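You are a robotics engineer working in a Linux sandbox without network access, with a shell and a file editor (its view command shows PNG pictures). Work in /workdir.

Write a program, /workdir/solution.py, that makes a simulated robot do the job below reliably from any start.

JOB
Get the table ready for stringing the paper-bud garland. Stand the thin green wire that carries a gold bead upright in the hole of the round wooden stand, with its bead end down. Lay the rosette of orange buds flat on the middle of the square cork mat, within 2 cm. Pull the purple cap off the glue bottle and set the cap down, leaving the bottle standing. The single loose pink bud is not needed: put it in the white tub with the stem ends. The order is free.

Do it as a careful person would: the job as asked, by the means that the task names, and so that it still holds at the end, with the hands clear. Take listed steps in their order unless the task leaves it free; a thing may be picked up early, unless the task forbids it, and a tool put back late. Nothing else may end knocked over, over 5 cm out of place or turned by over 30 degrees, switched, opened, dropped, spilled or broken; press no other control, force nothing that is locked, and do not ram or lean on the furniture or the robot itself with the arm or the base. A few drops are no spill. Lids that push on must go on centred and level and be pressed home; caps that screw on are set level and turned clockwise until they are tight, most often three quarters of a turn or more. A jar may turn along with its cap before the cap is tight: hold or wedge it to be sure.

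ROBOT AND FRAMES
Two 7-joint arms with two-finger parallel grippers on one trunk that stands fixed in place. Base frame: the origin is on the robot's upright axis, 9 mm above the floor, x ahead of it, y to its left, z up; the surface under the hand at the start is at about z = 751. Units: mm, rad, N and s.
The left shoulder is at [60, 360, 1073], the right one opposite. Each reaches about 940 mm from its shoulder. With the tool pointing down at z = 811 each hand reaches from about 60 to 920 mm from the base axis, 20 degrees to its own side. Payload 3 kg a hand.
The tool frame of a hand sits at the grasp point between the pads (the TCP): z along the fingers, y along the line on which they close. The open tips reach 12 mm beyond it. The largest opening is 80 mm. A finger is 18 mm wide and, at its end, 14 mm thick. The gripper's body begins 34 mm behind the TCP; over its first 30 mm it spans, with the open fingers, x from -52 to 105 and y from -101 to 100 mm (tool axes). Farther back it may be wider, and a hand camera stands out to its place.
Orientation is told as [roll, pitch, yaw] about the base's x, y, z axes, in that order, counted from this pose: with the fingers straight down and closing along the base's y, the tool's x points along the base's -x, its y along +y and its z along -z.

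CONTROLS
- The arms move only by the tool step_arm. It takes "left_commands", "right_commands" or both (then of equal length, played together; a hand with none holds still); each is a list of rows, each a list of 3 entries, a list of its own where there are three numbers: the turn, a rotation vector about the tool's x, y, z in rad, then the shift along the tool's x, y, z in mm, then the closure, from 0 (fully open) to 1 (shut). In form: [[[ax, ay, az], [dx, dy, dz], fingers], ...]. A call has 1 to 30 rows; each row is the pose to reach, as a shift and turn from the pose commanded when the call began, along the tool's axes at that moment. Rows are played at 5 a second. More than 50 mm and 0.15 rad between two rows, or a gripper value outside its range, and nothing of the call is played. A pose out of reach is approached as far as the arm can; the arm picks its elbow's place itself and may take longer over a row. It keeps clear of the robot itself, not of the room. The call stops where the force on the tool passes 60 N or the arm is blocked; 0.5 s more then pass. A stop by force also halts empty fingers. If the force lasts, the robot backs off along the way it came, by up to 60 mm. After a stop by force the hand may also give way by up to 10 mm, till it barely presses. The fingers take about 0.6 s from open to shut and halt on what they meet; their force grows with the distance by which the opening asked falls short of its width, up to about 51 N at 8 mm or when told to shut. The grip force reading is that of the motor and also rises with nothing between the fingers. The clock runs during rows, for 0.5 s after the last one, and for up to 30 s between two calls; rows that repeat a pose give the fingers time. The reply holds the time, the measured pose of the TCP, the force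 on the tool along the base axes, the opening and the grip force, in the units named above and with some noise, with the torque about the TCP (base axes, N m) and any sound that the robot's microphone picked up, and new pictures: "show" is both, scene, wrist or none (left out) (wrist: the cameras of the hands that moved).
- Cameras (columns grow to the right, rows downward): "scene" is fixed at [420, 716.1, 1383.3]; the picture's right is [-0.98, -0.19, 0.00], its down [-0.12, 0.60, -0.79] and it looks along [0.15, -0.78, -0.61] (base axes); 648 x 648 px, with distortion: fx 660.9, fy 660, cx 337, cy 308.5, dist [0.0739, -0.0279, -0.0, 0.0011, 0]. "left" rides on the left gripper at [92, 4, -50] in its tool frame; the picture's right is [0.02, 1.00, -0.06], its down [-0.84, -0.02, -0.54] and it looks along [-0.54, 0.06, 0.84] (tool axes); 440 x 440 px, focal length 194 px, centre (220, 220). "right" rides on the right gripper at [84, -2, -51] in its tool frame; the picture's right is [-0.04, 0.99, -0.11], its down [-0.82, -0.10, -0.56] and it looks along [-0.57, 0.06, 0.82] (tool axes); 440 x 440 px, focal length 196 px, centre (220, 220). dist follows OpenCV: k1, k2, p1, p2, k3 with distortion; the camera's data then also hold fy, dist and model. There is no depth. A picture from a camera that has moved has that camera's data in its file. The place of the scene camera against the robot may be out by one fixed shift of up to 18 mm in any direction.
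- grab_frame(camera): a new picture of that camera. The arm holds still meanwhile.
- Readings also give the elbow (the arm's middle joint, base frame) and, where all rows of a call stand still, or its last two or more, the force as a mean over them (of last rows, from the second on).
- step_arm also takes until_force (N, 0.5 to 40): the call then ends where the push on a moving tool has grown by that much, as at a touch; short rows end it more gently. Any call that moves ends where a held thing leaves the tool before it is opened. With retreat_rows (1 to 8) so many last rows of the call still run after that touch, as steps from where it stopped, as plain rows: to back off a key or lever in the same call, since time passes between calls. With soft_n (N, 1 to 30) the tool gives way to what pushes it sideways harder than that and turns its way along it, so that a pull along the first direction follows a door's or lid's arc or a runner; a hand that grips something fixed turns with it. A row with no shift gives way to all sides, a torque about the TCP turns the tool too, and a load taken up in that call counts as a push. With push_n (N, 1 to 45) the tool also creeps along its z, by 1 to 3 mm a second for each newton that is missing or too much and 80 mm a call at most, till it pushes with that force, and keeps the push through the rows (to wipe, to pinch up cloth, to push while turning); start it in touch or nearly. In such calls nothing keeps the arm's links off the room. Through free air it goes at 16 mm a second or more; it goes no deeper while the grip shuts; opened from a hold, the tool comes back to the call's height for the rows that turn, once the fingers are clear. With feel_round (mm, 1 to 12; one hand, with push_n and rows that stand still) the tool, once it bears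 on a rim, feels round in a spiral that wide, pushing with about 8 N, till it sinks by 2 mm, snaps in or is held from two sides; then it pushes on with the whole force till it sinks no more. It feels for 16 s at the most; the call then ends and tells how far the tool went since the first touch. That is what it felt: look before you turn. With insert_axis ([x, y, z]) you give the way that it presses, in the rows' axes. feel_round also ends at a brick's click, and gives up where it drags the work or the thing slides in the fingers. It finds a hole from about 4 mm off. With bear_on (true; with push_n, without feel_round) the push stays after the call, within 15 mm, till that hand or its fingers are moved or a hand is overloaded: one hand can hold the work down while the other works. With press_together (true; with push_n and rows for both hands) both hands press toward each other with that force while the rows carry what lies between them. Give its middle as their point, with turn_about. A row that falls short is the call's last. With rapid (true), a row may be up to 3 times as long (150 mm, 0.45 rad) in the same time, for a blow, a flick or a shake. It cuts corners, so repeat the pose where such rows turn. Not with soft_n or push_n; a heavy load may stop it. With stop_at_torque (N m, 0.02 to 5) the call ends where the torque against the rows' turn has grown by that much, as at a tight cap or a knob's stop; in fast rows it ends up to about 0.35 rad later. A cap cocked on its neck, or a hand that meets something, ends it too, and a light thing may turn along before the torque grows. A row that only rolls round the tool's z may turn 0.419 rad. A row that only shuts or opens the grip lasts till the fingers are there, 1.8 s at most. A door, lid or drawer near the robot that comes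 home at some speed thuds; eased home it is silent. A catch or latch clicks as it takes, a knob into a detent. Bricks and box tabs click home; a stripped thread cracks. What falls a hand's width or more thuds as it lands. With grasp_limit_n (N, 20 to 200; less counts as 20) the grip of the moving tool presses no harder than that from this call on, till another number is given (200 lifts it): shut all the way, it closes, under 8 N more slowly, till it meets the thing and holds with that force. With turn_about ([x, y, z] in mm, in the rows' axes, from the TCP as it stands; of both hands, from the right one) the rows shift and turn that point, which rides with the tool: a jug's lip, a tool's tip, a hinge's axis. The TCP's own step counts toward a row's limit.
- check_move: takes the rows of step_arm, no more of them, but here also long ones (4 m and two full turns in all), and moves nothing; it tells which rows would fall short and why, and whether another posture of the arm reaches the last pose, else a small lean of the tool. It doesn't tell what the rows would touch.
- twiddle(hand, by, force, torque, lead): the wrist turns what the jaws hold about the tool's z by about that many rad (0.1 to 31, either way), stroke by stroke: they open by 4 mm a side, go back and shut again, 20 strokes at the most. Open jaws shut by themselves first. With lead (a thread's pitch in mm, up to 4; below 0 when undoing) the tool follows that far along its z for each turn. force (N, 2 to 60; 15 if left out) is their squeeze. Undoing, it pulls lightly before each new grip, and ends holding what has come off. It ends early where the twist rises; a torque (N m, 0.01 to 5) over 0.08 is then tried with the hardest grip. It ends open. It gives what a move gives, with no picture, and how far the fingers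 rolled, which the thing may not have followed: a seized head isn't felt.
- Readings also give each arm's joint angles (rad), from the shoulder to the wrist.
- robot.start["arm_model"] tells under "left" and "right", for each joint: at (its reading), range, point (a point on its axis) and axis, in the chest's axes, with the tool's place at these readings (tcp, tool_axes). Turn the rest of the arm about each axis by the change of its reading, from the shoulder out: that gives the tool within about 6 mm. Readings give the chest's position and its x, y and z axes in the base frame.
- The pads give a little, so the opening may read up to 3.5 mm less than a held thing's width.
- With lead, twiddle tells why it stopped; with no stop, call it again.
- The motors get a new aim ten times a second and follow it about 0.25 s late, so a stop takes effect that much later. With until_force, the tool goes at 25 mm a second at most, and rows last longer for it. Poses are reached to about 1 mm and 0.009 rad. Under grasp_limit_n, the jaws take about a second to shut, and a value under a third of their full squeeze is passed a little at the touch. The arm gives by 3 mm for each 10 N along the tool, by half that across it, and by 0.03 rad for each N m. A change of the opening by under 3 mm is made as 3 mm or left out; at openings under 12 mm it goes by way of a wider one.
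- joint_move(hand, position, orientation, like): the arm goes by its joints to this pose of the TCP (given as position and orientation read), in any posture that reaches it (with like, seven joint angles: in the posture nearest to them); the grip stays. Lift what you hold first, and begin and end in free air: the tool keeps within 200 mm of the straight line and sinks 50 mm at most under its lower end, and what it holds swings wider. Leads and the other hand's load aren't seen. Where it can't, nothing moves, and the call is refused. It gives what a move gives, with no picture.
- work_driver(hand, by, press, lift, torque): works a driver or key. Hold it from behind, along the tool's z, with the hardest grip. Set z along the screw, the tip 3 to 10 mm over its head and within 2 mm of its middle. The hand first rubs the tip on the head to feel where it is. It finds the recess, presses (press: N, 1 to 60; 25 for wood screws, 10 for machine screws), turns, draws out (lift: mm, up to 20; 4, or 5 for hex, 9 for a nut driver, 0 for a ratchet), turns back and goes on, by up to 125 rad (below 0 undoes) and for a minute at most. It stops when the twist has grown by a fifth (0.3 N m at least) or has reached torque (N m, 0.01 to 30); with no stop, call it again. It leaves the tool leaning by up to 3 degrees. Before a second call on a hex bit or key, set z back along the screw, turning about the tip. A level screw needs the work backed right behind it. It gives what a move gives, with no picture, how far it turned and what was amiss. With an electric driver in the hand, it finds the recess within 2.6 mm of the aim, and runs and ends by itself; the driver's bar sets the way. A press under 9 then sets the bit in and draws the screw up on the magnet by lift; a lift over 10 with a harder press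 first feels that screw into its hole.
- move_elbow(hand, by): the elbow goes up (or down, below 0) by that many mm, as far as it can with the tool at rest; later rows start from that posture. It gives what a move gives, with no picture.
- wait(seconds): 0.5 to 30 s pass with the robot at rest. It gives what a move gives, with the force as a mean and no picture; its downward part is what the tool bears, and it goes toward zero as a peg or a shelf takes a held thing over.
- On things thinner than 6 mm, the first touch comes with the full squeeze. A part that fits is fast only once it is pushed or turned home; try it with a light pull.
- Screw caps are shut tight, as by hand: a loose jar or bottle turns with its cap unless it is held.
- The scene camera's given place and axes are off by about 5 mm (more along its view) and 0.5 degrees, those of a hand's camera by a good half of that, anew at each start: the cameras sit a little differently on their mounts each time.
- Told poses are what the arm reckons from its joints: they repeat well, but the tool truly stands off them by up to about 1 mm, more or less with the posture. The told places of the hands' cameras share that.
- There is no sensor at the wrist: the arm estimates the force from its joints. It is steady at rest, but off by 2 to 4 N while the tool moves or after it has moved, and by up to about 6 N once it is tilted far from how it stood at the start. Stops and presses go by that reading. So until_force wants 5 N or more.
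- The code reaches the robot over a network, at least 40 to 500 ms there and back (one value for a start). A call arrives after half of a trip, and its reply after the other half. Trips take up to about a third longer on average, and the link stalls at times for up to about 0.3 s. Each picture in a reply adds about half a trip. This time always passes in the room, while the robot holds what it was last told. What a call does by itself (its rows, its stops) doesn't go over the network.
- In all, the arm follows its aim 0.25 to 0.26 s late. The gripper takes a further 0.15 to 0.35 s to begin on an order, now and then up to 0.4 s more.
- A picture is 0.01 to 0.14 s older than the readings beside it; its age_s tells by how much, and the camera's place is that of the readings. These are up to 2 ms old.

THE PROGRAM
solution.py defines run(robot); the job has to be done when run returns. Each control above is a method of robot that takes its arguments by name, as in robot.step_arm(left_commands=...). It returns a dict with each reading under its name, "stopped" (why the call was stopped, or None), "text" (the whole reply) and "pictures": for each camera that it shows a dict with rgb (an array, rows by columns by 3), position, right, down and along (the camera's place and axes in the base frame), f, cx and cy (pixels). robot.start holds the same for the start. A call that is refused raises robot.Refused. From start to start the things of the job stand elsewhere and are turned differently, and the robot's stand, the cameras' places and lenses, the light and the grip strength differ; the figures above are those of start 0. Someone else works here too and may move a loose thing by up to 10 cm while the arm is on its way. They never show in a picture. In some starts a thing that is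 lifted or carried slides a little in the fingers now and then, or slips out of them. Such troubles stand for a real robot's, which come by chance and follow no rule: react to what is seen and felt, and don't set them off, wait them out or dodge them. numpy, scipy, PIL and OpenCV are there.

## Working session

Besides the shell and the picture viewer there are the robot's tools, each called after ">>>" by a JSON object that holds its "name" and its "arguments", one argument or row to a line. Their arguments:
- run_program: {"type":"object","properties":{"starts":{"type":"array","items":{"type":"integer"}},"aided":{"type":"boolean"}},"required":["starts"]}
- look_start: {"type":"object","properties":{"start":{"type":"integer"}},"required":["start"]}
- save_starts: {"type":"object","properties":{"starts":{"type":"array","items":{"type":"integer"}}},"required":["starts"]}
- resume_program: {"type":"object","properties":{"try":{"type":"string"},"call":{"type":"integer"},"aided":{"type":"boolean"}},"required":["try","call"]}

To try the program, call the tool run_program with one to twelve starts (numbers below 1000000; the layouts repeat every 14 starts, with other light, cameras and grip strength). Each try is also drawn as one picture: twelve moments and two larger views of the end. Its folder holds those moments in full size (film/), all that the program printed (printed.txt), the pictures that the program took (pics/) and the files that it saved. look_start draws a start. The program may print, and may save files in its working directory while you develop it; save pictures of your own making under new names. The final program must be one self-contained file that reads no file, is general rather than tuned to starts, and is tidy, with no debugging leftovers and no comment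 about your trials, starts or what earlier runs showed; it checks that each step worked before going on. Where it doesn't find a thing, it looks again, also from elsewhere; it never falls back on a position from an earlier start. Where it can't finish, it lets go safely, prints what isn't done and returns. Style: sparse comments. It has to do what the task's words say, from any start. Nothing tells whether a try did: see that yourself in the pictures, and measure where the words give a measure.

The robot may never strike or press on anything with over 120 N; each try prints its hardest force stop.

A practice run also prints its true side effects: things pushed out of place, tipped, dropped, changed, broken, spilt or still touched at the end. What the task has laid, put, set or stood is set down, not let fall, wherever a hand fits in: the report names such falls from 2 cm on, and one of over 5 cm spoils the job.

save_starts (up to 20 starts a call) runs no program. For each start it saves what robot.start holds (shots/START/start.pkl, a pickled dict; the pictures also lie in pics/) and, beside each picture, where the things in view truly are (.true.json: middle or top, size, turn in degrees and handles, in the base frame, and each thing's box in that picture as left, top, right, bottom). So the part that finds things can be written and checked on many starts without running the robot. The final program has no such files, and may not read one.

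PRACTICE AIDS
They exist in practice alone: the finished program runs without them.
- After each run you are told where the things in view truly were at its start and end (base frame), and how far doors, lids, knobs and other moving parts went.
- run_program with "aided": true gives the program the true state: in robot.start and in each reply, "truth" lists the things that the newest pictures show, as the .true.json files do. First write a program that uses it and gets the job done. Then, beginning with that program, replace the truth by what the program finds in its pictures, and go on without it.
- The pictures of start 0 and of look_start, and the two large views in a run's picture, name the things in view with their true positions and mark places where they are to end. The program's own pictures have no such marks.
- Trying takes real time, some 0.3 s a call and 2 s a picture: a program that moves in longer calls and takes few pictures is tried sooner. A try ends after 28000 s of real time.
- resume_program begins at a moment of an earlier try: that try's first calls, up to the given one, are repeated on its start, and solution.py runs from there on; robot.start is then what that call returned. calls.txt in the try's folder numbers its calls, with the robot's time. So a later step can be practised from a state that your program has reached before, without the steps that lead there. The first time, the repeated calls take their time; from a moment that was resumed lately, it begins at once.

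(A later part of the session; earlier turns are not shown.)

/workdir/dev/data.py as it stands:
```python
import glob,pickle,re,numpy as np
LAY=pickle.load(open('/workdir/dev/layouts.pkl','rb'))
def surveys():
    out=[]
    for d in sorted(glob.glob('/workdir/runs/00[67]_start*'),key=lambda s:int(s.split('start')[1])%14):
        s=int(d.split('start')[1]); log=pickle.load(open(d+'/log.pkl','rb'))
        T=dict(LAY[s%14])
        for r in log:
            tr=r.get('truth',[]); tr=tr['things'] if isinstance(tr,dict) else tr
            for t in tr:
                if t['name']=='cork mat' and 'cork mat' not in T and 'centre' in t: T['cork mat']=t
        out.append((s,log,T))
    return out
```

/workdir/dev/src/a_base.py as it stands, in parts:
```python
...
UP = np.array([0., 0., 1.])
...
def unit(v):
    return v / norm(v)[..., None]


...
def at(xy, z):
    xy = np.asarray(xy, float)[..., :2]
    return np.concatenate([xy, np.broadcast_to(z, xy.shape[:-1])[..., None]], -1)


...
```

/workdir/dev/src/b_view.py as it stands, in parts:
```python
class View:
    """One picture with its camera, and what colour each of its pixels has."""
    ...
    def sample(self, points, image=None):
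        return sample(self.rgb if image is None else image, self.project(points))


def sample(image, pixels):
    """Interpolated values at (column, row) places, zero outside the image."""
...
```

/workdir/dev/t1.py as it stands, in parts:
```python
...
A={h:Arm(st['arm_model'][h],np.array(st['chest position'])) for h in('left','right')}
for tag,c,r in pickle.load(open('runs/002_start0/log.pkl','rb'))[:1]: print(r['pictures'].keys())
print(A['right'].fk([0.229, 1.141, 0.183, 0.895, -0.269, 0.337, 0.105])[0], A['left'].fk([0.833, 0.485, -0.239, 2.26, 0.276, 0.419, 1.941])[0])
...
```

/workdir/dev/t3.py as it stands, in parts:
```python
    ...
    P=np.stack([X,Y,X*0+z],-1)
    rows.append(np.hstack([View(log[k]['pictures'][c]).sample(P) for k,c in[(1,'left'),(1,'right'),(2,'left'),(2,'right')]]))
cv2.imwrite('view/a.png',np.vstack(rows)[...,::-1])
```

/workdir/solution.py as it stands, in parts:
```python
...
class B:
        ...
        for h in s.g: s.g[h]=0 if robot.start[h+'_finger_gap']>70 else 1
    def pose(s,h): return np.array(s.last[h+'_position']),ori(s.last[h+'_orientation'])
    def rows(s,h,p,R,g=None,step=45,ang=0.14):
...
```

View /workdir/view/a.png

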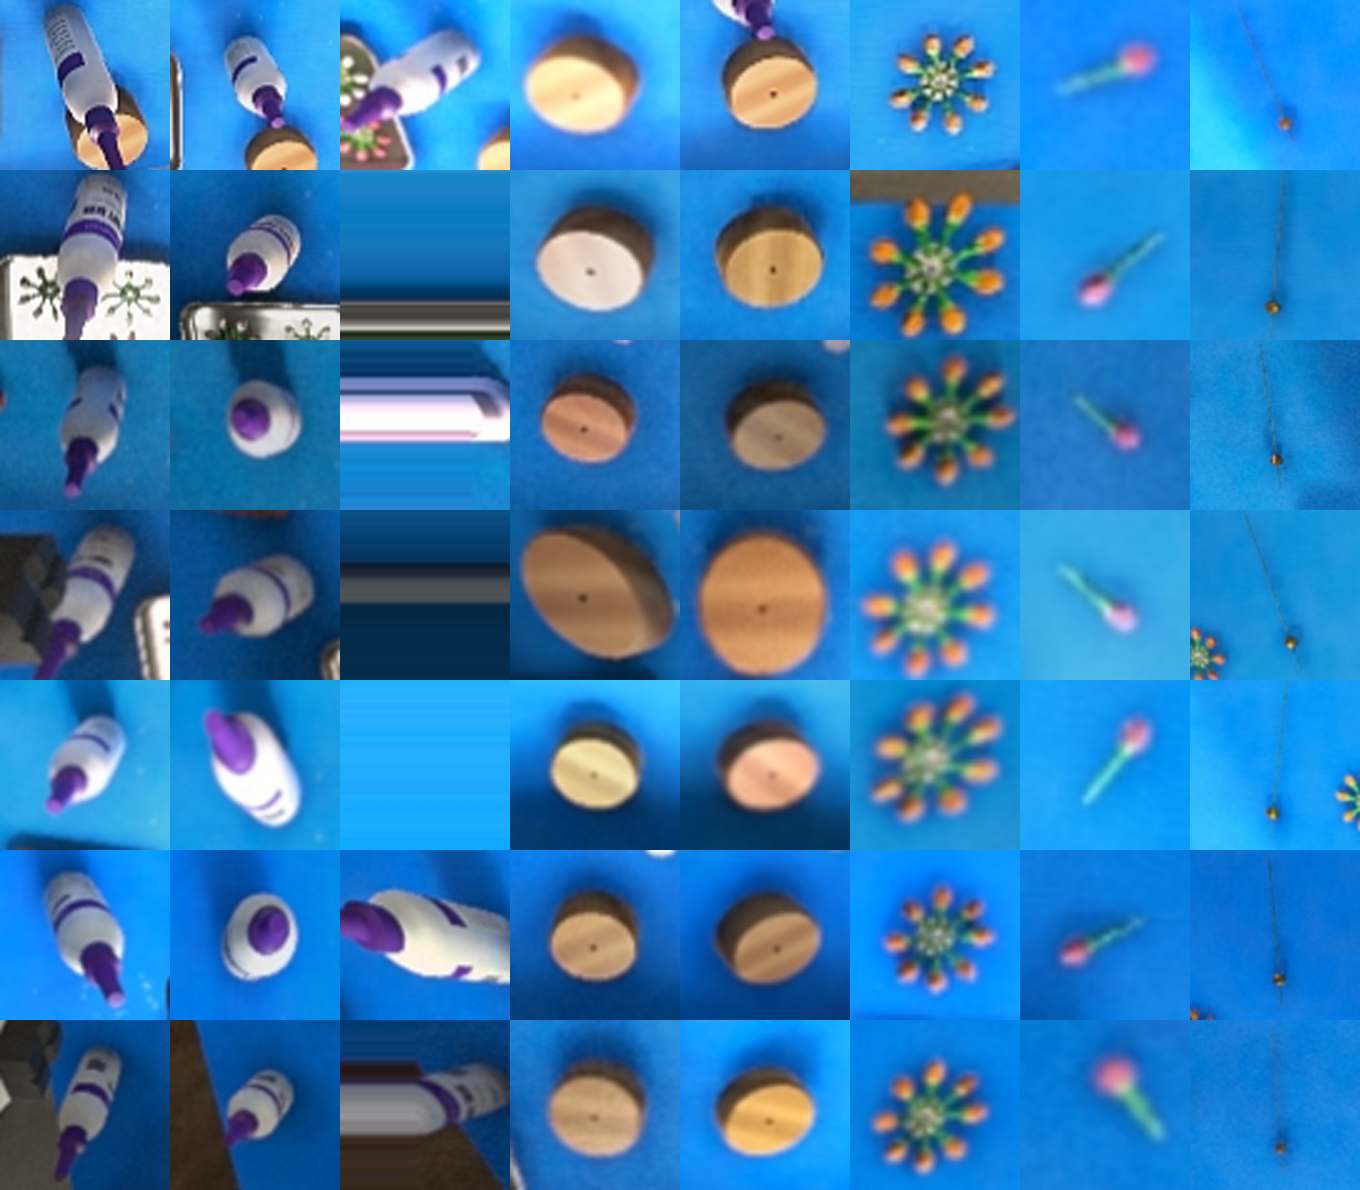

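```bash
cd /workdir && python - <<'EOF'
import sys; sys.path.insert(0,'/workdir/dev')
from data import *
exec(open('/workdir/dev/src/a_base.py').read()); exec(open('/workdir/dev/src/b_view.py').read())
L=pickle.load(open('runs/005_start10/log.pkl','rb'))
print([(t,c) for t,c,r in L])
L2=pickle.load(open('runs/002_start0/log.pkl','rb'))
print([(t,c) for t,c,r in L2])
L3=pickle.load(open('runs/003_start4/log.pkl','rb'))
print([(t,c) for t,c,r in L3])
# side-rectified bottle views
ims=[]
c0=np.array([612,-124,768.])
for t,c,r in L:
    if c=='scene': continue
    v=View(r['pictures'][c]); d=unit(at(c0-v.origin,0.)); s=np.cross(d,UP)
    u,h=np.meshgrid(np.arange(-30,30,.333),np.arange(140,-10,-.333))
    im=v.sample(c0+u[...,None]*s+h[...,None]*UP).astype(np.uint8).copy()
    for k in range(0,141,10): cv2.line(im,(0,(140-k)*3),(12,(140-k)*3),(255,255,0),1)
    cv2.putText(im,t+' '+c[0]+' %d'%(v.origin[2]-768),(14,14),0,.4,(255,255,0))
    ims.append(im)
cv2.imwrite('view/a.png',np.hstack(ims[:8])[...,::-1])
EOF
```

```text
[('', 'left'), ('', 'left'), ('', 'scene'), ('', 'left'), ('', 'left'), ('', 'right'), ('', 'scene'), ('', 'right'), ('', 'right'), ('', 'left'), ('', 'scene'), ('', 'right'), ('', 'right'), ('', 'left'), ('', 'scene'), ('', 'right'), ('', 'left')]
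[('bud', 'left'), ('bud', 'left'), ('wire', 'left'), ('wire', 'left'), ('wire', 'left'), ('tub', 'left'), ('ros', 'right'), ('ros', 'right'), ('mat', 'right'), ('bottle', 'right'), ('bottle', 'right'), ('stand', 'right'), ('', 'scene')]
[('above', 'left'), ('above', 'left'), ('low', 'left'), ('touch', 'left'), ('', 'scene'), ('shut', 'left'), ('lift', 'left'), ('lift', 'left'), ('far', 'left'), ('over', 'left'), ('', 'scene')]
```

View /workdir/view/a.png

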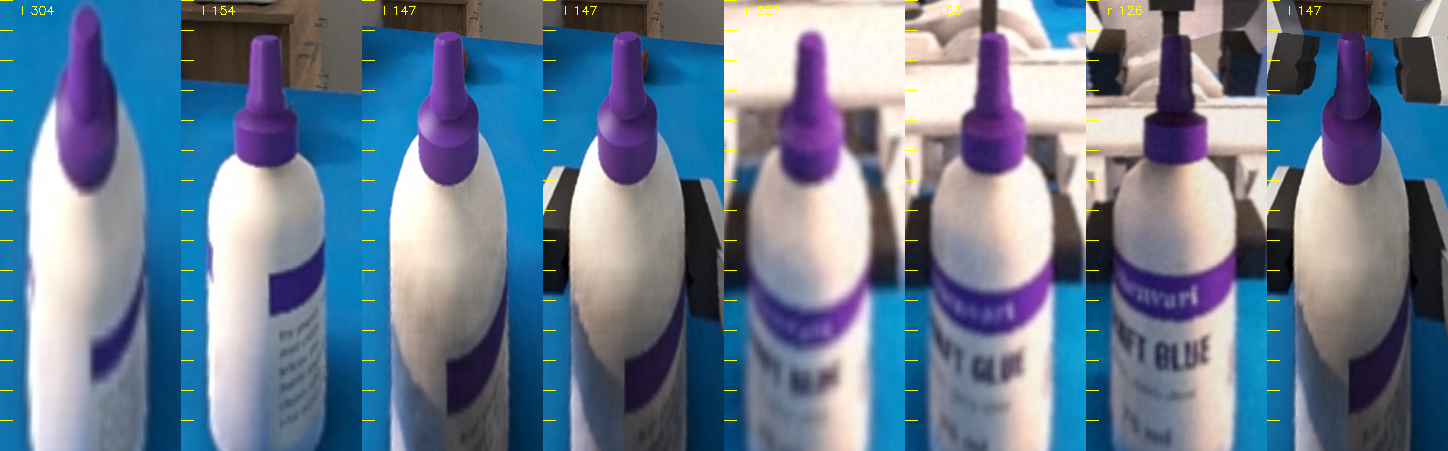

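```bash
cd /workdir && cat > dev/src/a_base.py <<'EOF'
"""Gets the table ready for stringing the paper-bud garland.

Units are mm, N and degrees (joint angles: rad); places are in the base frame unless said otherwise.
"""
from dataclasses import dataclass, field, replace
from functools import cached_property

import cv2
import numpy as np
from scipy import ndimage
from scipy.optimize import least_squares
from scipy.spatial import cKDTree
from scipy.spatial.transform import Rotation

UP = np.array([0., 0., 1.])
FINGERS_DOWN = np.diag([-1., 1., -1.])
ROUGH_TABLE_HEIGHT = 755.

# Nominal shapes; a profile lists (radius, height).
MAT_SIDE, MAT_TOP = 100, 6
STAND_RADIUS, STAND_TOP = 35, 28
TUB_SIZE, TUB_TOP = (102, 145), 32
ROSETTE_RADIUS, ROSETTE_TOP = 26.5, 8
BUD_RADIUS = 3.5
WIRE_LENGTH, WIRE_STUB, BEAD_RADIUS = 140, 26, 6
BOTTLE_RADIUS, BOTTLE_TOP = 19.5, 128
BODY_PROFILE = ((17, 0), (19.5, 4), (19.5, 72), (17, 81), (11, 88))
COLLAR_PROFILE = ((10.5, 89), (10.5, 99), (6.5, 103))
CAP_PROFILE = ((6, 104), (4.5, 128))
CAP_LENGTH = 24


class Trouble(Exception):
    """A step did not work out."""


def norm(v):
    return np.linalg.norm(v, axis=-1)


def unit(v):
    return v / np.maximum(norm(v), 1e-9)[..., None]


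def ramp(x, low, high):
    return np.clip((x - low) / (high - low), 0, 1)


def turn(axis, degrees):
    return Rotation.from_euler(axis, degrees, degrees=True).as_matrix()


def heading(degrees):
    a = np.radians(degrees)
    return np.stack([np.cos(a), np.sin(a)], -1)


def bearing(v):
    return np.degrees(np.arctan2(v[..., 1], v[..., 0]))


def at(xy, z):
    xy = np.asarray(xy, float)[..., :2]
    return np.concatenate([xy, np.broadcast_to(z, xy.shape[:-1])[..., None]], -1)


def circles(radii, count=32):
    return np.multiply.outer(np.atleast_1d(radii), heading(np.arange(count) * 360 / count))


def lathe(profile):
    return np.vstack([at(circles(radius)[0], height) for radius, height in profile])


def slab(size, height, corner=0.):
    corners = np.array([[1, 1], [1, -1], [-1, 1], [-1, -1]]) * (np.array(size) / 2 - corner)
    return at((corners[:, None] + circles(corner, 16)).reshape(-1, 2), height)


def disc(radius):
    size = 2 * int(round(radius)) + 1
    return cv2.getStructuringElement(cv2.MORPH_ELLIPSE, (size, size))


def blobs(mask, least=1):
    """The (column, row) pixels of each connected patch."""
    count, labels, stats, _ = cv2.connectedComponentsWithStats(mask.astype(np.uint8))
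    for k in range(1, count):
        x, y, w, h, area = stats[k]
        if area >= least:
            yield np.argwhere(labels[y:y + h, x:x + w] == k)[:, ::-1] + [x, y]


def sample(image, pixels):
    """Interpolated values at (column, row) places, zero outside the image."""
    pixels = np.asarray(pixels, np.float32)
    flat = pixels.reshape(-1, 2)
    padded = np.pad(flat, ((0, -len(flat) % 256), (0, 0))).reshape(-1, 256, 2)
    values = cv2.remap(image.astype(np.float32, copy=False), padded, None, cv2.INTER_LINEAR)
    return values.reshape(-1, *image.shape[2:])[:len(flat)].reshape(*pixels.shape[:-1], *image.shape[2:])


class Grid:
    """Square cells over all the ground that the arms can get to."""

    def __init__(self, step):
        self.step, self.corner = step, np.array([60., -800.])
        self.xy = self.corner + step * np.stack(np.meshgrid(np.arange(1160 // step), np.arange(1700 // step)), -1)

    def cells(self, xy):
        return (xy[..., :2] - self.corner) / self.step

    def read(self, image, xy):
        cells = np.rint(self.cells(xy)).astype(int)
        return image[cells[..., 1].clip(0, image.shape[0] - 1), cells[..., 0].clip(0, image.shape[1] - 1)]


GRID = Grid(4)
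EOF
cat > dev/src/b_view.py <<'EOF'


# ---------------------------------------------------------------- pictures

class View:
    """One picture with its camera, and how much each of its pixels has of the colours that matter."""

    def __init__(self, picture, on_hand=True):
        self.on_hand = on_hand
        self.rgb = picture['rgb'].astype(np.float32)
        self.origin = np.array(picture['position'], float)
        self.axes = np.array([picture[k] for k in ('right', 'down', 'along')], float)
        self.focal = np.array([picture['f'], picture.get('fy', picture['f'])], float)
        self.centre = np.array([picture['cx'], picture['cy']], float) - 0.5
        self.dist = np.array(picture.get('dist', np.zeros(5)), float)
        self.light = self.rgb.mean(2)
        r, g, b = cv2.split(self.rgb / (self.rgb.max(2, keepdims=True) + 10))
        self.blue = ramp(b - r, .3, .55) * ramp(g - r, .03, .15) * ramp(b - g, -.02, .08)
        self.solid = 1 - self.blue
        self.warm = ramp(r - b, .08, .25) * ramp(g - b, -.04, .04) * ramp(r - g, -.06, .02)
        self.purple = ramp(np.minimum(r, b) - g, .03, .14) * ramp(b - r, 0, .1) * ramp(b - g, .2, .35)
        self.pink = ramp(r - g, .06, .2) * ramp(b - g, -.08, .02) * ramp(b - r, .35, .15)
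        self.green = ramp(g - r, .04, .16) * ramp(g - b, -.16, .02)
        self.pale = ramp(np.minimum(np.minimum(r, g), b), .45, .6)

    def distort(self, n):
        if not self.dist.any():
            return n
        k1, k2, p1, p2, k3 = self.dist
        x, y = n[..., 0], n[..., 1]
        r = np.minimum(x * x + y * y, 1.)
        tangent = np.stack([2 * p1 * x * y + p2 * (r + 2 * x * x), p1 * (r + 2 * y * y) + 2 * p2 * x * y], -1)
        return n * (1 + r * (k1 + r * (k2 + r * k3)))[..., None] + tangent

    def project(self, points):
        c = (points - self.origin) @ self.axes.T
        pixels = self.distort(np.clip(c[..., :2] / np.maximum(c[..., 2:], 1.), -3, 3)) * self.focal + self.centre
        return np.where(c[..., 2:] > 1, pixels, -99.)

    def ray(self, pixels):
        n = goal = (np.asarray(pixels, float) - self.centre) / self.focal
        for _ in range(4 * self.dist.any()):
            n = n + goal - self.distort(n)
        return unit(at(n, 1.) @ self.axes)

    def on_plane(self, pixels, z):
        ray = self.ray(pixels)
        return (self.origin + ray * ((z - self.origin[2]) / np.minimum(ray[..., 2], -1e-3))[..., None])[..., :2]

    def read(self, image, points):
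        return sample(image, self.project(points))

    def framed(self, pixels):
        return ((pixels > 0) & (pixels < np.array(self.light.shape[::-1]) - 1)).all(-1)

    def pixel_size(self, point):
        return max((point - self.origin) @ self.axes[2], 1.) / self.focal[0]

    def spots(self, image, z, least, most):
        """Middles of the patches of that colour whose area, taken at that height, is within the bounds."""
        for pixels in blobs(image > .4, 2):
            weights = image[pixels[:, 1], pixels[:, 0]]
            xy = self.on_plane(np.average(pixels, 0, weights), z)
            if 200 < norm(xy) < 1100 and least < weights.sum() * self.pixel_size(at(xy, z)) ** 2 < most:
                yield xy

    def islands(self, z, least, most):
        """Middles of the things on the blue cloth whose half width is within the bounds."""
        cover = cv2.medianBlur((self.read(self.blue, at(GRID.xy, z)) < .5).astype(np.uint8), 3)
        width = cv2.distanceTransform(cover, cv2.DIST_L2, 5) * GRID.step
        peaks = (width >= cv2.dilate(width, disc(4)) - 2) & (width > least) & (width < most)
        return [GRID.corner + GRID.step * cells.mean(0) for cells in blobs(peaks)]

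    def edges(self, points, image, reach, count=56):
        """Looks for the edge of a colour round the outline of a convex body: normals, distances, how clean."""
        hull = cv2.convexHull(self.project(points).astype(np.float32))[:, 0].astype(float)
        sides = np.roll(hull, -1, 0) - hull
        run = np.r_[0, np.cumsum(norm(sides))]
        marks = (np.arange(count) + .5) * run[-1] / count
        k = np.clip(np.searchsorted(run, marks) - 1, 0, len(hull) - 1)
        outline = hull[k] + unit(sides[k]) * (marks - run[k])[:, None]
        normals = unit(sides[k])[:, ::-1] * [1, -1]
        pixels = outline[:, None] + normals[:, None] * np.linspace(-reach, reach, 15)[:, None]
        values = sample(image, pixels)
        clean = (values[:, :2].mean(1) - values[:, -2:].mean(1) > .6) & self.framed(pixels).all(1)
        return normals, (outline * normals).sum(1) + (values.mean(1) - .5) * 2 * reach * 15 / 14, clean

    def fit(self, parts, xy, z, yaw=None, reaches=(14, 8, 4, 3)):
        """Fits convex parts, each with its colour, to the picture: place, yaw and the share of outline matched."""
        def placed(points, guess):
            return points @ turn('z', guess[2]).T + at(guess[:2], z)

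        def misfit(guess):
            return np.concatenate([(self.project(placed(points, guess)) @ normals.T).max(0) + guess[3] - distances
                                   for (points, _), (normals, distances, _) in zip(parts, found)])

        guess = np.array([*xy, yaw or 0., 0.])
        size = self.pixel_size(at(xy, z))
        for reach in reaches:
            found = [self.edges(placed(points, guess), image, max(2.5, min(reach, np.ptp(points[:, 0]) / 3) / size))
                     for points, image in parts]
            clean = np.concatenate([part[2] for part in found])
            if clean.mean() < .2:
                return guess[:2], guess[2], 0.
            stiffness = np.array([.02, .02, 9. if yaw is None else .02, 1.5])
            start = guess * [1, 1, 1, 0]
            guess = least_squares(lambda g: np.r_[misfit(g)[clean], (g - start) * stiffness], guess,
                                  loss='soft_l1', f_scale=.7, max_nfev=6).x
        matched = clean & (abs(misfit(guess)) < 1 + .8 / size)
        return guess[:2], guess[2], matched.mean() * ramp(abs(guess[3]), 2.5 + 2 / size, 1.2 + 1.5 / size)
EOF
cat > dev/src/c_find.py <<'EOF'


# ---------------------------------------------------------------- finding the things

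@dataclass
class Sighting:
    view: View = field(repr=False)
    xy: np.ndarray
    z: float
    yaw: float
    score: float


def find_mat(view, table):
    shape = np.vstack([slab((MAT_SIDE, MAT_SIDE), z) for z in (0, MAT_TOP)])
    for xy in view.islands(table + MAT_TOP, 40, 62):
        if view.read(view.warm, at(xy + circles((33, 40)), table + MAT_TOP)).mean() > .5:
            xy, yaw, score = view.fit([(shape, view.solid)], xy, table, corner_yaw(view, xy, table, 4, 58) + 45)
            yield Sighting(view, xy, table + MAT_TOP, yaw, score)


def find_tub(view, table):
    shape = np.vstack([slab(TUB_SIZE, TUB_TOP, 12), slab(np.subtract(TUB_SIZE, 22), 0, 12)])
    for xy in view.islands(table + TUB_TOP - 8, 42, 74):
        if view.read(view.pale, at(xy + circles((15, 25, 35)), table + TUB_TOP)).mean() > .6:
            yaw = corner_yaw(view, xy, table + TUB_TOP, 2, 66) + 90
            xy, yaw, score = view.fit([(shape, view.solid)], xy, table, yaw, (18, 14, 8, 4, 3))
            yield Sighting(view, xy, table + TUB_TOP, yaw, score)


def corner_yaw(view, xy, z, folds, radius):
    cover = view.read(view.solid, at(xy + circles(radius + np.array([-4, 0, 4]), 72), z)).mean(0)
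    return -np.degrees(np.angle(np.fft.fft(cover)[folds])) / folds


def find_stand(view, table):
    shape = lathe(((STAND_RADIUS, 0), (STAND_RADIUS, STAND_TOP)))
    for xy in view.islands(table + STAND_TOP / 2, 28, 48):
        xy, _, score = view.fit([(shape, view.solid)], xy, table)
        top = at(xy + circles((10, 16, 22, 28)), table + STAND_TOP)
        light = view.read(view.light, top)
        plain = np.mean(abs(light - np.median(light)) < .25 * np.median(light))
        wooden = .7 + .3 * view.read(view.warm, top).mean()
        yield Sighting(view, xy, table + STAND_TOP, 0., score * ramp(plain, .5, .9) * wooden)


def find_bottle(view, table, capped=True):
    parts = [(lathe(BODY_PROFILE), view.solid), (lathe(COLLAR_PROFILE + CAP_PROFILE * capped), view.purple)]
    height = 103 if capped else 96
    for xy in view.spots(view.purple, table + height, 120, 1500):
        xy, _, score = view.fit(parts, xy, table, reaches=(8, 5, 3))
        yield Sighting(view, xy, table + height, 0., score)


def find_open_bottle(view, table):
    return find_bottle(view, table, capped=False)


def find_rosette(view, table):
    z = table + ROSETTE_TOP / 2
    green = cv2.GaussianBlur(view.read(view.green, at(GRID.xy, z)), (0, 0), 9 / GRID.step)
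    for cells in blobs((green >= cv2.dilate(green, disc(5))) & (green > .08)):
        xy = GRID.corner + GRID.step * cells.mean(0)
        for span in (6, 1.5):
            shifts = xy + np.stack(np.meshgrid(*[np.linspace(-span, span, 9)] * 2), -1).reshape(-1, 2)
            points = at(shifts[:, None, None] + circles((11, 14, 17, 21, 23, 25), 64), z)
            colours = view.read(view.rgb, points)
            spokes = (colours[..., :3, :, 1] - colours[..., :3, :, 0].clip(None, colours[..., :3, :, 1])).mean(1)
            buds = (colours[..., 3:, :, 0] - colours[..., 3:, :, 2]).mean(1)
            waves = np.fft.fft(buds)[:, 8] / 64
            best = abs(waves).argmax()
            xy = shifts[best]
        yaw = -np.degrees(np.angle(waves[best])) / 8
        tips = at(xy + np.multiply.outer((21.5, 23.5), heading(yaw + np.arange(8) * 45)), z)
        around = view.read(view.blue, at(xy + circles((32, 36)), z)).mean()
        even = abs(waves[best]) / (buds[best].std() + 5)
        score = ramp(view.read(view.warm, tips).mean(), .1, .5) * ramp(around, .3, .7) * ramp(even, .2, .55)
        yield Sighting(view, xy, z, yaw, score)


def find_bud(view, table):
    """The place is that of the head, the yaw points along the stem."""
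    z = table + BUD_RADIUS
    for xy in view.spots(view.pink, z, 10, 200):
        yaws = np.arange(0, 360, 4.)
        colours = view.read(view.rgb, at(xy + circles(np.arange(9, 22, 2), len(yaws)), z))
        stem = ((colours[..., 1] - colours[..., 2]) / (colours.max(-1) + 10)).mean(0)
        stem -= np.median(stem)
        yaw = bearing(np.maximum(stem - .6 * stem.max(), 0) @ heading(yaws))
        around = view.read(view.blue, at(xy + circles((11, 15, 20)), z)).mean()
        yield Sighting(view, xy, z, yaw, ramp(stem.max(), .04, .16) * ramp(around, .55, .85))


def find_wire(view, table):
    """The place is that of the bead, the yaw points from the far end toward it."""
    z = table + BEAD_RADIUS
    for xy in view.spots(view.solid, z, 45, 260):
        size = view.pixel_size(at(xy, z))
        run = np.arange(12, WIRE_LENGTH - WIRE_STUB - 6, 2.)
        yaws = np.arange(0, 360, .5)
        heights = z - run[:, None] * (BEAD_RADIUS - 1) / (WIRE_LENGTH - WIRE_STUB)
        line = xy - circles(run, len(yaws))
        side = heading(yaws + 90) * (1.5 + 1.7 * size)
        blues = [view.read(view.rgb[..., 2], at(line + k * side, heights)) for k in (-1, 0, 1)]
        dips = (np.minimum(blues[0], blues[2]) - blues[1]) / (blues[1] + 40)
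        strength = ndimage.gaussian_filter1d(np.clip(dips, -.1, .1).mean(0), 1, mode='wrap')
        best = strength.argmax()
        around = view.read(view.blue, at(xy + circles((11, 15)), z)).mean()
        gold = view.read(view.warm, at(xy + circles((1, 3)), z)).mean()
        score = ramp(strength[best] - np.median(strength), .008, .035) * ramp(around, .4, .8) * ramp(gold, 0, .2)
        yield Sighting(view, xy, z, yaws[best], score)


def agree(sightings):
    """The sightings of the one place that the pictures support best."""
    sightings = [s for s in sightings if s.score > .3]
    groups = [[s for s in sightings if norm(s.xy - lead.xy) < 22] for lead in sightings if lead.score > .45]
    return max(groups, key=lambda group: sum(s.score ** 2 for s in group), default=[])
EOF
cat > dev/load.py <<'EOF'
import sys,glob,types; sys.path.insert(0,'/workdir/dev')
from data import *
def build():
    return ''.join(open(f).read() for f in sorted(glob.glob('/workdir/dev/src/*.py')))
_m=types.ModuleType('sol'); sys.modules['sol']=_m
exec(compile(build(),'/workdir/solution.py','exec'),_m.__dict__)
globals().update({k:v for k,v in _m.__dict__.items() if not k.startswith('__')})
sol=_m
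EOF
cat > dev/ev1.py <<'EOF'
from load import *
import time
def goal(T,n):
    t=T[n]; c=np.array(t['centre'][:2])
    if n=='garland wire': return c+44*heading(t['yaw']+90)
    return c
F={'cork mat':find_mat,'white tub':find_tub,'wire stand':find_stand,'glue bottle':find_bottle,'bud rosette':find_rosette,'dyed paper bud':find_bud,'garland wire':find_wire}
names=[n for n in F if len(sys.argv)<2 or any(a in n for a in sys.argv[1:])]
S=surveys(); V={s:[View(p,c!='scene') for r in log for c,p in r['pictures'].items()] for s,log,T in S}
for n in names:
    print(n); t0=time.time()
    for s,log,T in S:
        z=T['white tub']['foot_top_z'][0]; g=goal(T,n); row=''; bad=[]; E=[]
        for k,v in enumerate(V[s]):
            L=list(F[n](v,z)); good=[x for x in L if norm(x.xy-g)<22]
            b=max(good,key=lambda x:x.score,default=None)
            row+=' --' if b is None else ' %2d'%min(99,b.score*100)
            if b is not None and b.score>.45 and v.on_hand: E.append(norm(b.xy-g))
            bad+=[(k,x.xy.round().astype(int).tolist(),round(float(x.score),2)) for x in L if norm(x.xy-g)>=22 and x.score>.25]
        print('%3d'%s,row,'err %.1f %.1f'%((np.median(E),max(E)) if E else (0,0)),bad[:4])
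    print('time/view',(time.time()-t0)/sum(map(len,V.values())))
EOF
cd dev && python ev1.py
```

```text
cork mat
  0  99 99 99 76 75 99 46 99 98 71 err 7.9 14.8 [(2, [878, 604], 0.57), (6, [860, 606], 0.36), (9, [898, 579], 0.45)]
  1  99 99 98 92 92 99 99 99 99 98 err 4.0 5.6 [(2, [797, 702], 0.45), (4, [790, 691], 0.29), (9, [889, 22], 0.48), (9, [795, 668], 0.29)]
  2  99 99 98 83 75 99 99 99 98 46 err 4.3 6.9 [(2, [894, 581], 0.48), (6, [876, 576], 0.45), (9, [912, 557], 0.45)]
  3  99 99 98 73 76 96 98 99 94 92 err 5.7 10.9 [(2, [807, 707], 0.34)]
 18  99 99 99 71 -- 99 60 99 99 76 err 7.6 11.6 [(2, [844, 609], 0.61), (6, [832, 619], 0.41), (9, [862, 611], 0.38)]
  5  99 99 98 91 96 96 98 99 46 89 err 2.0 5.1 [(2, [726, 734], 0.54), (9, [726, 724], 0.36)]
  6  99 99 99 99 87 99 98 89 99 98 err 5.6 8.8 [(9, [783, 602], 0.45)]
  7  99 99 96 99 51 91 -- 98 48 -- err 3.2 7.9 [(2, [679, 556], 0.29), (4, [682, 539], 0.5), (8, [825, -47], 0.48)]
  8  99 99 98 98 99 99 98 99 75 66 err 2.2 3.7 [(2, [773, 572], 0.54), (3, [913, 74], 0.34), (4, [775, 575], 0.38), (6, [757, 577], 0.32)]
  9  99 99 98 99 98 99 98 99 99 -- err 1.4 2.4 [(2, [871, 519], 0.48), (6, [864, 524], 0.45)]
 24  -- 99 96 -- -- 99 99 -- 35 98 err 3.2 4.9 [(0, [666, 27], 0.98), (2, [806, 673], 0.41), (7, [666, 27], 0.98)]
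 11  99 69 99 98 99 98 99 99 92 98 err 3.6 7.1 [(2, [793, 659], 0.46), (4, [792, 667], 0.41), (6, [777, 643], 0.38), (9, [793, 640], 0.3)]
 12  99 99 99 83 85 99 99 99 99 98 err 6.3 13.4 [(2, [778, 754], 0.3), (9, [897, 61], 0.38), (9, [790, 740], 0.29)]
 13  -- 80 80 99 98 -- 46 -- 92 62 err 2.6 3.4 [(0, [497, -103], 1.0), (2, [676, 539], 0.27), (4, [686, 546], 0.46), (6, [673, 542], 0.3)]
time/view 0.027089539596012662
white tub
  0  87 35 78 53 85 75 94 87  0 60 err 5.8 11.1 [(0, [690, -382], 0.32), (0, [1003, -358], 0.29), (0, [986, -341], 0.43), (0, [986, -343], 0.41)]
  1  99 -- 94 -- 98 -- 99 99 -- 87 err 5.0 5.5 [(0, [815, -178], 0.39), (1, [948, -293], 0.36), (1, [792, -178], 0.61), (2, [806, -165], 0.3)]
  2  96 64 91 -- 85 83 92 96 -- 71 err 5.0 6.9 [(1, [960, -393], 0.36), (1, [819, -270], 0.48), (1, [1073, -160], 0.27), (3, [830, -267], 0.54)]
  3  96 -- 85 -- 85 -- 94 94 -- 73 err 4.4 7.8 [(1, [1016, -236], 0.39), (1, [855, -160], 0.61), (1, [1116, -7], 0.29), (1, [991, 71], 0.39)]
 18  99 -- 92 39 92 39 96 99 -- 64 err 7.2 10.1 [(0, [885, -227], 0.38), (1, [1114, -88], 0.34), (1, [1022, 19], 0.36), (2, [1056, -105], 0.32)]
  5  89 -- 82 -- 87 -- 96 91 -- 85 err 0.7 1.4 [(1, [976, -199], 0.27), (1, [802, -108], 0.55), (2, [956, -180], 0.43), (2, [804, -87], 0.45)]
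  6  94 -- 94 -- 92 30 96 96 -- 78 err 2.6 3.7 [(0, [571, -187], 0.39), (2, [795, -209], 0.38), (2, [1030, 596], 0.27), (3, [960, -340], 0.29)]
  7  99 -- 37 99 83 58 80 99 -- 19 err 2.2 4.9 [(0, [739, -295], 0.59), (1, [743, -306], 0.38), (3, [811, 110], 0.29), (3, [825, 125], 0.29)]
  8  --  0 92 37 91 32 58 -- -- 83 err 3.0 4.1 [(0, [618, 151], 0.39), (0, [634, 821], 0.41), (1, [715, -267], 0.61), (1, [942, 77], 0.3)]
  9  98 71 85 66 87 96 99 98 -- 57 err 1.8 2.9 [(2, [1069, -209], 0.27), (2, [730, 760], 0.32), (2, [1240, 781], 0.27), (3, [654, 81], 0.32)]
 24  -- 64 85 60 83 66 89 -- -- 73 err 3.0 9.4 [(0, [690, 208], 0.73), (0, [690, 208], 0.73), (1, [1027, -268], 0.34), (1, [869, -168], 0.8)]
 11  94 -- 89 -- 89 -- 92 94 -- 82 err 6.2 8.0 [(1, [767, -201], 0.3), (2, [922, -295], 0.29), (2, [781, -185], 0.39), (2, [1026, 498], 0.38)]
 12  94 -- 85 -- 71 -- 87 94 -- 75 err 7.4 10.4 [(0, [871, -106], 0.36), (1, [1037, -191], 0.27), (1, [866, -108], 0.64), (2, [871, -90], 0.41)]
 13  94 -- 98 -- 94 --  0 71 -- 82 err 1.0 3.7 [(0, [685, -311], 0.75), (1, [829, -410], 0.27), (1, [703, -301], 0.57), (2, [941, 516], 0.34)]
time/view 0.07781891993113926
wire stand
  0  99 74 65 17 72 92 96 99 -- -- err 8.1 14.2 [(2, [686, 522], 0.29), (9, [692, 517], 0.37)]
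  1  99 51 86 -- 97 99 99 99 96 -- err 5.9 6.9 [(8, [601, -4], 0.54), (9, [611, 36], 0.48)]
  2  99 78 70 99 70 99 79 99 -- 75 err 7.3 10.5 [(8, [672, -71], 0.45), (9, [705, 491], 0.3)]
  3  99 99  0 99 72 99 99 99 -- 77 err 5.7 10.8 []
 18  99 70 98 68 99 99 99 99 -- -- err 7.4 12.1 [(9, [668, 510], 0.26)]
  5  -- 99 99 99 99 99 99 -- 98 -- err 3.0 3.6 [(0, [575, -100], 1.0), (0, [575, -100], 1.0), (0, [575, -100], 1.0), (7, [575, -100], 1.0)]
  6  99 92 94 88 96 99 99 99 87 80 err 5.3 8.8 [(4, [853, 510], 0.26)]
  7  99 84 99 86  0 99 99 99 -- 99 err 4.1 18.0 []
  8  99 -- -- 78 71 99 99 99 93 -- err 5.3 10.1 [(4, [590, 495], 0.29)]
  9  99 99 -- 99 -- 99 -- 99 99 -- err 2.9 3.4 []
 24  99 -- 98 -- -- 98 99 99 95 -- err 5.1 16.8 [(9, [641, 566], 0.3)]
 11  99 95 97 82 -- 97 99 99 -- 96 err 3.6 12.5 [(4, [606, 561], 0.25), (9, [764, 725], 0.37)]
 12  99 98 97 -- 91 99 99 99 95 -- err 9.6 19.8 [(2, [606, 636], 0.29), (9, [610, 630], 0.33), (9, [742, 824], 0.3)]
 13  -- 99 -- 99 75 -- -- -- 99 -- err 3.2 3.6 [(0, [508, -228], 1.0), (3, [518, -78], 0.27)]
time/view 0.045215518133980885
glue bottle
  0  70 79 63 60 -- 90 65 70 -- -- err 2.9 12.8 []
  1  91 92 -- 83 -- 91 -- 91 75 -- err 6.1 8.8 []
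  2  93 64 -- 33 -- 93 -- 93 -- -- err 4.2 4.5 [(8, [690, -266], 0.26)]
  3  88 63 -- 59 -- 98 -- 87 -- -- err 4.1 4.1 []
 18  85 69 -- 64 -- 98 -- 91 44 -- err 5.0 5.8 []
  5  -- 66 58 63 62 42 -- -- -- -- err 2.1 3.7 [(0, [481, -39], 0.88), (7, [481, -39], 0.88)]
  6  89 65 79 53 -- 63 -- 87 51 -- err 6.3 10.3 []
  7  91 60 -- 83 -- -- -- 91 25 -- err 1.5 1.8 []
  8  65 74 -- 62 -- 95 -- 67 45 -- err 2.7 3.6 []
  9  92 76 -- 76 63 50 58 92 75 -- err 1.6 2.8 []
 24  -- 70 65 73 66 99 66 -- 49 -- err 2.7 4.6 [(0, [590, -111], 0.88), (7, [590, -111], 0.87)]
 11  83 41 77 -- 79 77 81 85 -- -- err 3.2 3.7 []
 12  90 91 -- 71 -- 87 -- 90 80 -- err 5.6 12.9 []
 13  -- 58 75 50 -- 77 84 -- -- 74 err 4.9 8.2 [(0, [805, -160], 0.75), (7, [805, -160], 0.76)]
time/view 0.01191068206514631
bud rosette
  0  99 99 99 99 99 99 99 99 99 -- err 6.5 10.6 []
  1  99 99 99 99 99 -- -- 99 80 -- err 2.1 4.0 []
  2  99 99 -- 99 99 -- -- 99 -- -- err 4.5 4.9 []
  3  99 99 99 99 99 99 94 99 77 -- err 5.6 10.3 []
 18  99 -- 99 99 99 -- -- 99 63 -- err 8.6 9.8 []
  5  99 -- 99 99 99 -- -- 99 -- -- err 3.2 3.3 []
  6  99 99 99 99 99 -- -- 99 48 98 err 5.4 7.0 []
  7  99 99 99 99 99 -- -- 99 99 -- err 2.7 7.0 []
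  8  82 -- 99 99 99 -- -- 85 -- 99 err 2.6 3.1 []
  9  99 -- -- 99 99 -- -- 99 99 -- err 1.1 2.3 []
 24  -- 99 99 99 99 99 99 --  0 77 err 3.5 5.3 [(0, [563, 24], 1.0), (7, [563, 24], 1.0)]
 11  99 -- 99 99 99 -- -- 99 99 -- err 2.6 3.4 []
 12  99 99 99 99 99 -- -- 99 99 99 err 5.4 8.5 []
 13  -- -- -- 99 -- -- -- -- 99 -- err 3.3 3.4 [(0, [332, -256], 0.97)]
time/view 0.12810065405709403
dyed paper bud
  0  99 -- 99 -- 99 -- 82 99 -- 99 err 14.1 16.3 [(1, [623, -351], 0.3), (1, [821, 77], 0.35), (3, [612, -352], 0.28), (3, [867, 74], 0.44)]
  1  99 -- 99 -- 99 -- -- 99 -- 99 err 15.2 16.4 [(0, [747, 169], 0.66), (1, [367, -39], 0.8), (1, [372, -55], 0.6), (1, [376, -25], 0.7)]
  2  -- -- 66 -- 86 -- 99 -- -- 71 err 10.9 12.5 [(0, [614, 345], 1.0), (0, [639, -411], 0.29), (0, [690, -394], 0.5), (1, [699, -365], 0.38)]
  3  99 -- 99 -- 99 -- -- 99 -- 99 err 10.6 11.8 [(1, [661, -305], 0.29), (2, [578, -123], 0.73), (3, [578, -132], 0.66), (5, [667, -252], 0.5)]
 18  99 -- 99 -- 99 -- 99 99 -- 30 err 9.3 9.8 [(0, [828, 113], 0.48), (2, [417, -64], 0.57), (2, [423, -38], 0.53), (2, [425, -78], 0.64)]
  5  99 -- 99 -- 99 -- 99 99 -- 99 err 12.4 12.6 [(1, [558, -244], 0.37), (3, [557, -246], 0.53), (5, [541, -195], 0.28)]
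  6  99 -- 99 -- 99 -- 11 99 -- -- err 9.7 10.2 [(1, [434, -48], 0.47), (1, [440, -19], 0.63), (1, [450, -60], 0.51), (1, [465, -57], 0.47)]
  7  -- -- 99 99 99 -- -- -- -- 99 err 9.7 13.3 [(0, [431, 165], 1.0), (1, [381, -114], 0.66), (1, [395, -124], 0.55), (1, [414, -119], 0.4)]
  8  -- -- 99 -- 99 -- -- -- -- 99 err 13.8 13.9 [(3, [355, 129], 0.59), (3, [360, 113], 0.37), (3, [362, 144], 0.53), (3, [396, 141], 0.53)]
  9  99 -- 99 -- 99 -- 99 99 -- -- err 13.7 13.9 [(0, [562, -374], 0.38), (0, [784, -35], 0.48), (1, [506, 17], 0.68), (5, [780, -35], 0.29)]
 24  99 75 99 74 99 99 99 99 -- 99 err 12.0 13.1 [(0, [740, 104], 0.56), (1, [567, 12], 0.62), (1, [573, -5], 0.52), (1, [574, 27], 0.66)]
 11  99 -- 99 -- 99 -- 99 99 -- 68 err 7.5 8.8 []
 12  99 -- 99 -- 99 -- -- 99 -- 99 err 8.7 10.6 [(0, [646, -210], 0.37), (1, [469, -5], 0.76), (2, [420, 5], 0.65), (2, [424, 26], 0.43)]
 13  99 -- 99 -- 99 -- 75 99 -- 72 err 12.5 13.9 [(2, [455, -39], 0.29), (2, [552, -32], 0.41), (3, [325, -235], 0.66), (4, [551, -31], 0.37)]
time/view 0.021582107884543282
garland wire
  0  99 99 99 99 99 43 48 99 99 99 err 8.4 13.5 [(0, [491, 313], 0.31), (3, [578, -51], 0.49), (4, [584, -91], 0.57), (4, [817, 619], 1.0)]
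  1  99 99 99 99 99 -- -- 99 -- 99 err 4.6 5.5 [(4, [724, 676], 1.0)]
  2  99 99 99 99 99 19 -- 99 -- 41 err 2.5 3.9 []
  3  99 -- 99 99 99 -- -- 99 -- 99 err 6.0 9.3 [(4, [729, 677], 0.39), (8, [594, -98], 0.4)]
 18  99 -- 99 99 99 20 54 99 -- 99 err 9.9 12.0 [(4, [787, 613], 1.0)]
  5  99  8 99 99 99 -- -- 99 -- 99 err 3.2 3.6 []
  6  99 -- 90 99 99 -- -- 99 -- 99 err 2.3 4.2 [(4, [711, 602], 0.37)]
  7  30 -- 99 99 99 -- -- 30 -- -- err 5.2 5.9 [(0, [434, 160], 0.25)]
  8  --  8 99 99 99 -- -- -- -- 22 err 3.2 3.8 [(0, [378, 54], 1.0), (3, [366, 139], 0.42), (7, [378, 53], 1.0)]
  9  99 70 99 99 99 26 79 99 99 99 err 2.8 4.6 []
 24  -- 99 99 99 99 83 47 -- 15 99 err 1.5 3.9 [(0, [494, 114], 1.0), (1, [604, -5], 0.77), (1, [610, 9], 0.65), (3, [587, 28], 0.52)]
 11  99 -- 99 99 99 -- -- 99 -- 99 err 1.9 2.5 []
 12  99 12 99 99 99 24 74 99 -- 99 err 3.0 5.7 [(2, [387, 449], 0.29), (9, [449, -11], 0.6)]
 13  -- -- -- 99 99 -- -- -- -- -- err 2.2 3.0 [(0, [332, -22], 1.0), (9, [633, 551], 0.71)]
time/view 0.014025049550192696
```

```bash
cd /workdir/dev && cat > ev2.py <<'EOF'
from load import *
np.set_printoptions(precision=2,suppress=True,linewidth=150)
F={'cork mat':find_mat,'white tub':find_tub,'wire stand':find_stand,'glue bottle':find_bottle,'bud rosette':find_rosette,'garland wire':find_wire}
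def goal(T,n):
    t=T[n]; c=np.array(t['centre'][:2])
    if n=='garland wire': return c+44*heading(t['yaw']+90)
    return c
for s,log,T in surveys():
    z=T['white tub']['foot_top_z'][0]
    for h in('left','right'):
        obs=[]
        for k,r in enumerate(log):
            v=View(r['pictures'][h]); R=Rotation.from_euler('xyz',r[h+'_orientation']).as_matrix()@FINGERS_DOWN
            for n in F:
                if n in('glue bottle','white tub'): continue
                g=goal(T,n); L=[x for x in F[n](v,z) if norm(x.xy-g)<22 and x.score>.85]
                if L: obs.append((v,R,v.project(at(L[0].xy,L[0].z)),at(g,L[0].z),k))
        def res(p,m):
            p=p*m; out=[]
            for v,R,px,P,k in obs:
                c=(P-v.origin-R@p[:3])@(R@Rotation.from_rotvec(np.radians(p[3:6])).as_matrix()@R.T@v.axes.T)
                out.append(c[:2]/c[2]*v.focal*(1+p[6]/100)+v.centre-px)
            return np.r_[np.ravel(out),p*.02]
        line=f'{s:2d} {h:5s} n{len(obs):2d} raw {res(np.zeros(7),1)[:-7].std():.2f}'
        for m in([1,1,1,1,1,1,0],[1,1,1,1,1,1,1]):
            o=least_squares(res,np.zeros(7),args=(np.array(m),),loss='soft_l1',f_scale=.5); line+=f' | {o.x} {o.fun[:-7].std():.2f}'
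        print(line)
EOF
python ev2.py
```

```text
 0 left  n 8 raw 2.21 | [-13.33   3.27   4.68  -0.11   0.66   0.27   0.  ] 0.48 | [-7.34  6.57 -1.82  0.5   0.43  0.69  3.59] 0.47
 0 right n11 raw 1.60 | [-1.79 -1.43  0.18  0.38  0.01 -0.12  0.  ] 0.31 | [-5.59 -0.45  2.78  0.5   0.23 -0.05 -1.28] 0.29
 1 left  n12 raw 1.48 | [-2.41 -4.02 -1.64 -0.15  0.16  0.42  0.  ] 0.46 | [-2.56 -4.07 -1.55 -0.16  0.17  0.42 -0.07] 0.46
 1 right n10 raw 0.58 | [ 1.05  1.07 -0.62  0.13 -0.28 -0.17  0.  ] 0.53 | [-8.67  5.48  5.92  0.94  0.19  0.26 -4.38] 0.41
 2 left  n 5 raw 0.61 | [-8.1  -0.01  2.95  0.25  0.9   0.79  0.  ] 0.33 | [-5.3   3.11 -2.63  0.76  1.15  1.26  3.2 ] 0.22
 2 right n 9 raw 0.83 | [ 2.95  0.34 -3.1   0.47  0.24  0.15  0.  ] 0.42 | [-1.3   1.78 -0.36  0.79  0.5   0.27 -1.78] 0.40
 3 left  n10 raw 2.24 | [-0.73 -2.48 -6.15  0.16  0.6   0.35  0.  ] 0.39 | [-3.5  -3.56 -4.68 -0.08  0.75  0.22 -1.29] 0.38
 3 right n10 raw 1.85 | [ 3.73 -0.55 -3.25 -0.12  0.22  0.05  0.  ] 0.31 | [ 0.81  0.92 -0.27  0.07  0.3   0.17 -1.34] 0.29
18 left  n 9 raw 1.93 | [-10.64   2.69   2.22   0.12   0.27  -0.07   0.  ] 0.34 | [-10.14   2.86   2.01   0.16   0.23  -0.06   0.19] 0.35
18 right n 6 raw 2.19 | [-6.55 -5.69  1.71 -0.13  0.66  0.03  0.  ] 0.40 | [-10.92  -1.94   6.07   0.54   0.67   0.34  -2.74] 0.37
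 5 left  n12 raw 1.03 | [-6.77 -1.01 -3.63 -0.03  0.84  0.14  0.  ] 0.57 | [-0.47  1.01 -8.51  0.41  0.49  0.38  2.98] 0.53
 5 right n 9 raw 1.21 | [ 2.63 -0.71 -2.03  0.03  0.03 -0.08  0.  ] 0.45 | [-0.96  0.11  3.14  0.21  0.12  0.02 -2.23] 0.41
 6 left  n13 raw 0.92 | [-1.16  5.21 -2.22  0.45  0.19  0.18  0.  ] 0.50 | [ 2.56  7.27 -5.38  0.72  0.08  0.37  1.84] 0.49
 6 right n11 raw 2.42 | [ 1.61  1.12 -0.16  0.01  0.54 -0.18  0.  ] 0.33 | [ 1.7   1.1  -0.22  0.01  0.54 -0.18  0.03] 0.33
 7 left  n 8 raw 2.34 | [-5.9   2.36  6.06  0.19  0.56  0.    0.  ] 0.41 | [-7.02  2.3   6.73  0.14  0.66 -0.04 -0.5 ] 0.41
 7 right n 9 raw 0.98 | [-3.58  0.95  1.95 -0.16  0.24  0.04  0.  ] 0.40 | [-4.46  0.92  2.4  -0.14  0.3   0.05 -0.33] 0.39
 8 left  n 9 raw 0.92 | [-4.71 -2.73  0.35 -0.    0.65  0.22  0.  ] 0.52 | [-10.69  -5.28   3.33  -0.54   0.99   0.02  -2.64] 0.44
 8 right n 7 raw 0.96 | [-3.8   0.54  2.36 -0.29  0.56  0.25  0.  ] 0.50 | [-8.97  1.55  5.81 -0.05  0.91  0.39 -2.12] 0.44
 9 left  n 7 raw 0.53 | [-4.56 -1.3  -4.67 -0.48  0.38  0.2   0.  ] 0.45 | [-5.42 -1.71 -3.53 -0.57  0.4   0.13 -0.62] 0.44
 9 right n12 raw 0.89 | [-3.02  3.29  1.25  0.05  0.4   0.32  0.  ] 0.35 | [-8.29  5.31  8.27  0.28  0.55  0.46 -2.59] 0.33
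24 left  n11 raw 0.52 | [-3.42  2.18 -1.41  0.26  0.61  0.26  0.  ] 0.44 | [-5.29  1.49  0.3   0.17  0.68  0.21 -0.75] 0.43
24 right n 9 raw 0.58 | [-1.71 -3.97 -0.47 -0.    0.5  -0.35  0.  ] 0.45 | [-6.4  -0.92  3.28  0.44  0.72 -0.18 -2.16] 0.42
11 left  n12 raw 0.91 | [-1.18 -0.37  2.37  0.2   0.62 -0.05  0.  ] 0.41 | [-1.3  -0.4   2.41  0.2   0.63 -0.06 -0.05] 0.41
11 right n 8 raw 0.85 | [-1.05 -2.37 -2.69 -0.15  0.42 -0.19  0.  ] 0.58 | [-14.91   1.83  10.21   0.6    0.98   0.34  -6.32] 0.37
12 left  n13 raw 1.11 | [-5.15 -3.    4.77  0.01  0.54  0.28  0.  ] 0.30 | [-0.31 -1.16  0.55  0.27  0.29  0.4   2.06] 0.28
12 right n10 raw 2.52 | [ 0.94  0.   -1.81  0.14  0.81 -0.08  0.  ] 0.30 | [ 0.84  0.02 -1.78  0.15  0.81 -0.07 -0.04] 0.30
13 left  n 2 raw 0.73 | [-2.17 -3.79  4.29 -0.24 -0.22  0.21  0.  ] 0.01 | [-0.33 -0.65  0.67  0.22 -0.09  0.55  2.21] 0.00
13 right n 8 raw 1.52 | [ 4.55  1.76  0.38  0.12 -0.29 -0.06  0.  ] 0.48 | [-7.95  3.38  9.84  0.46  0.4   0.3  -4.8 ] 0.31
```

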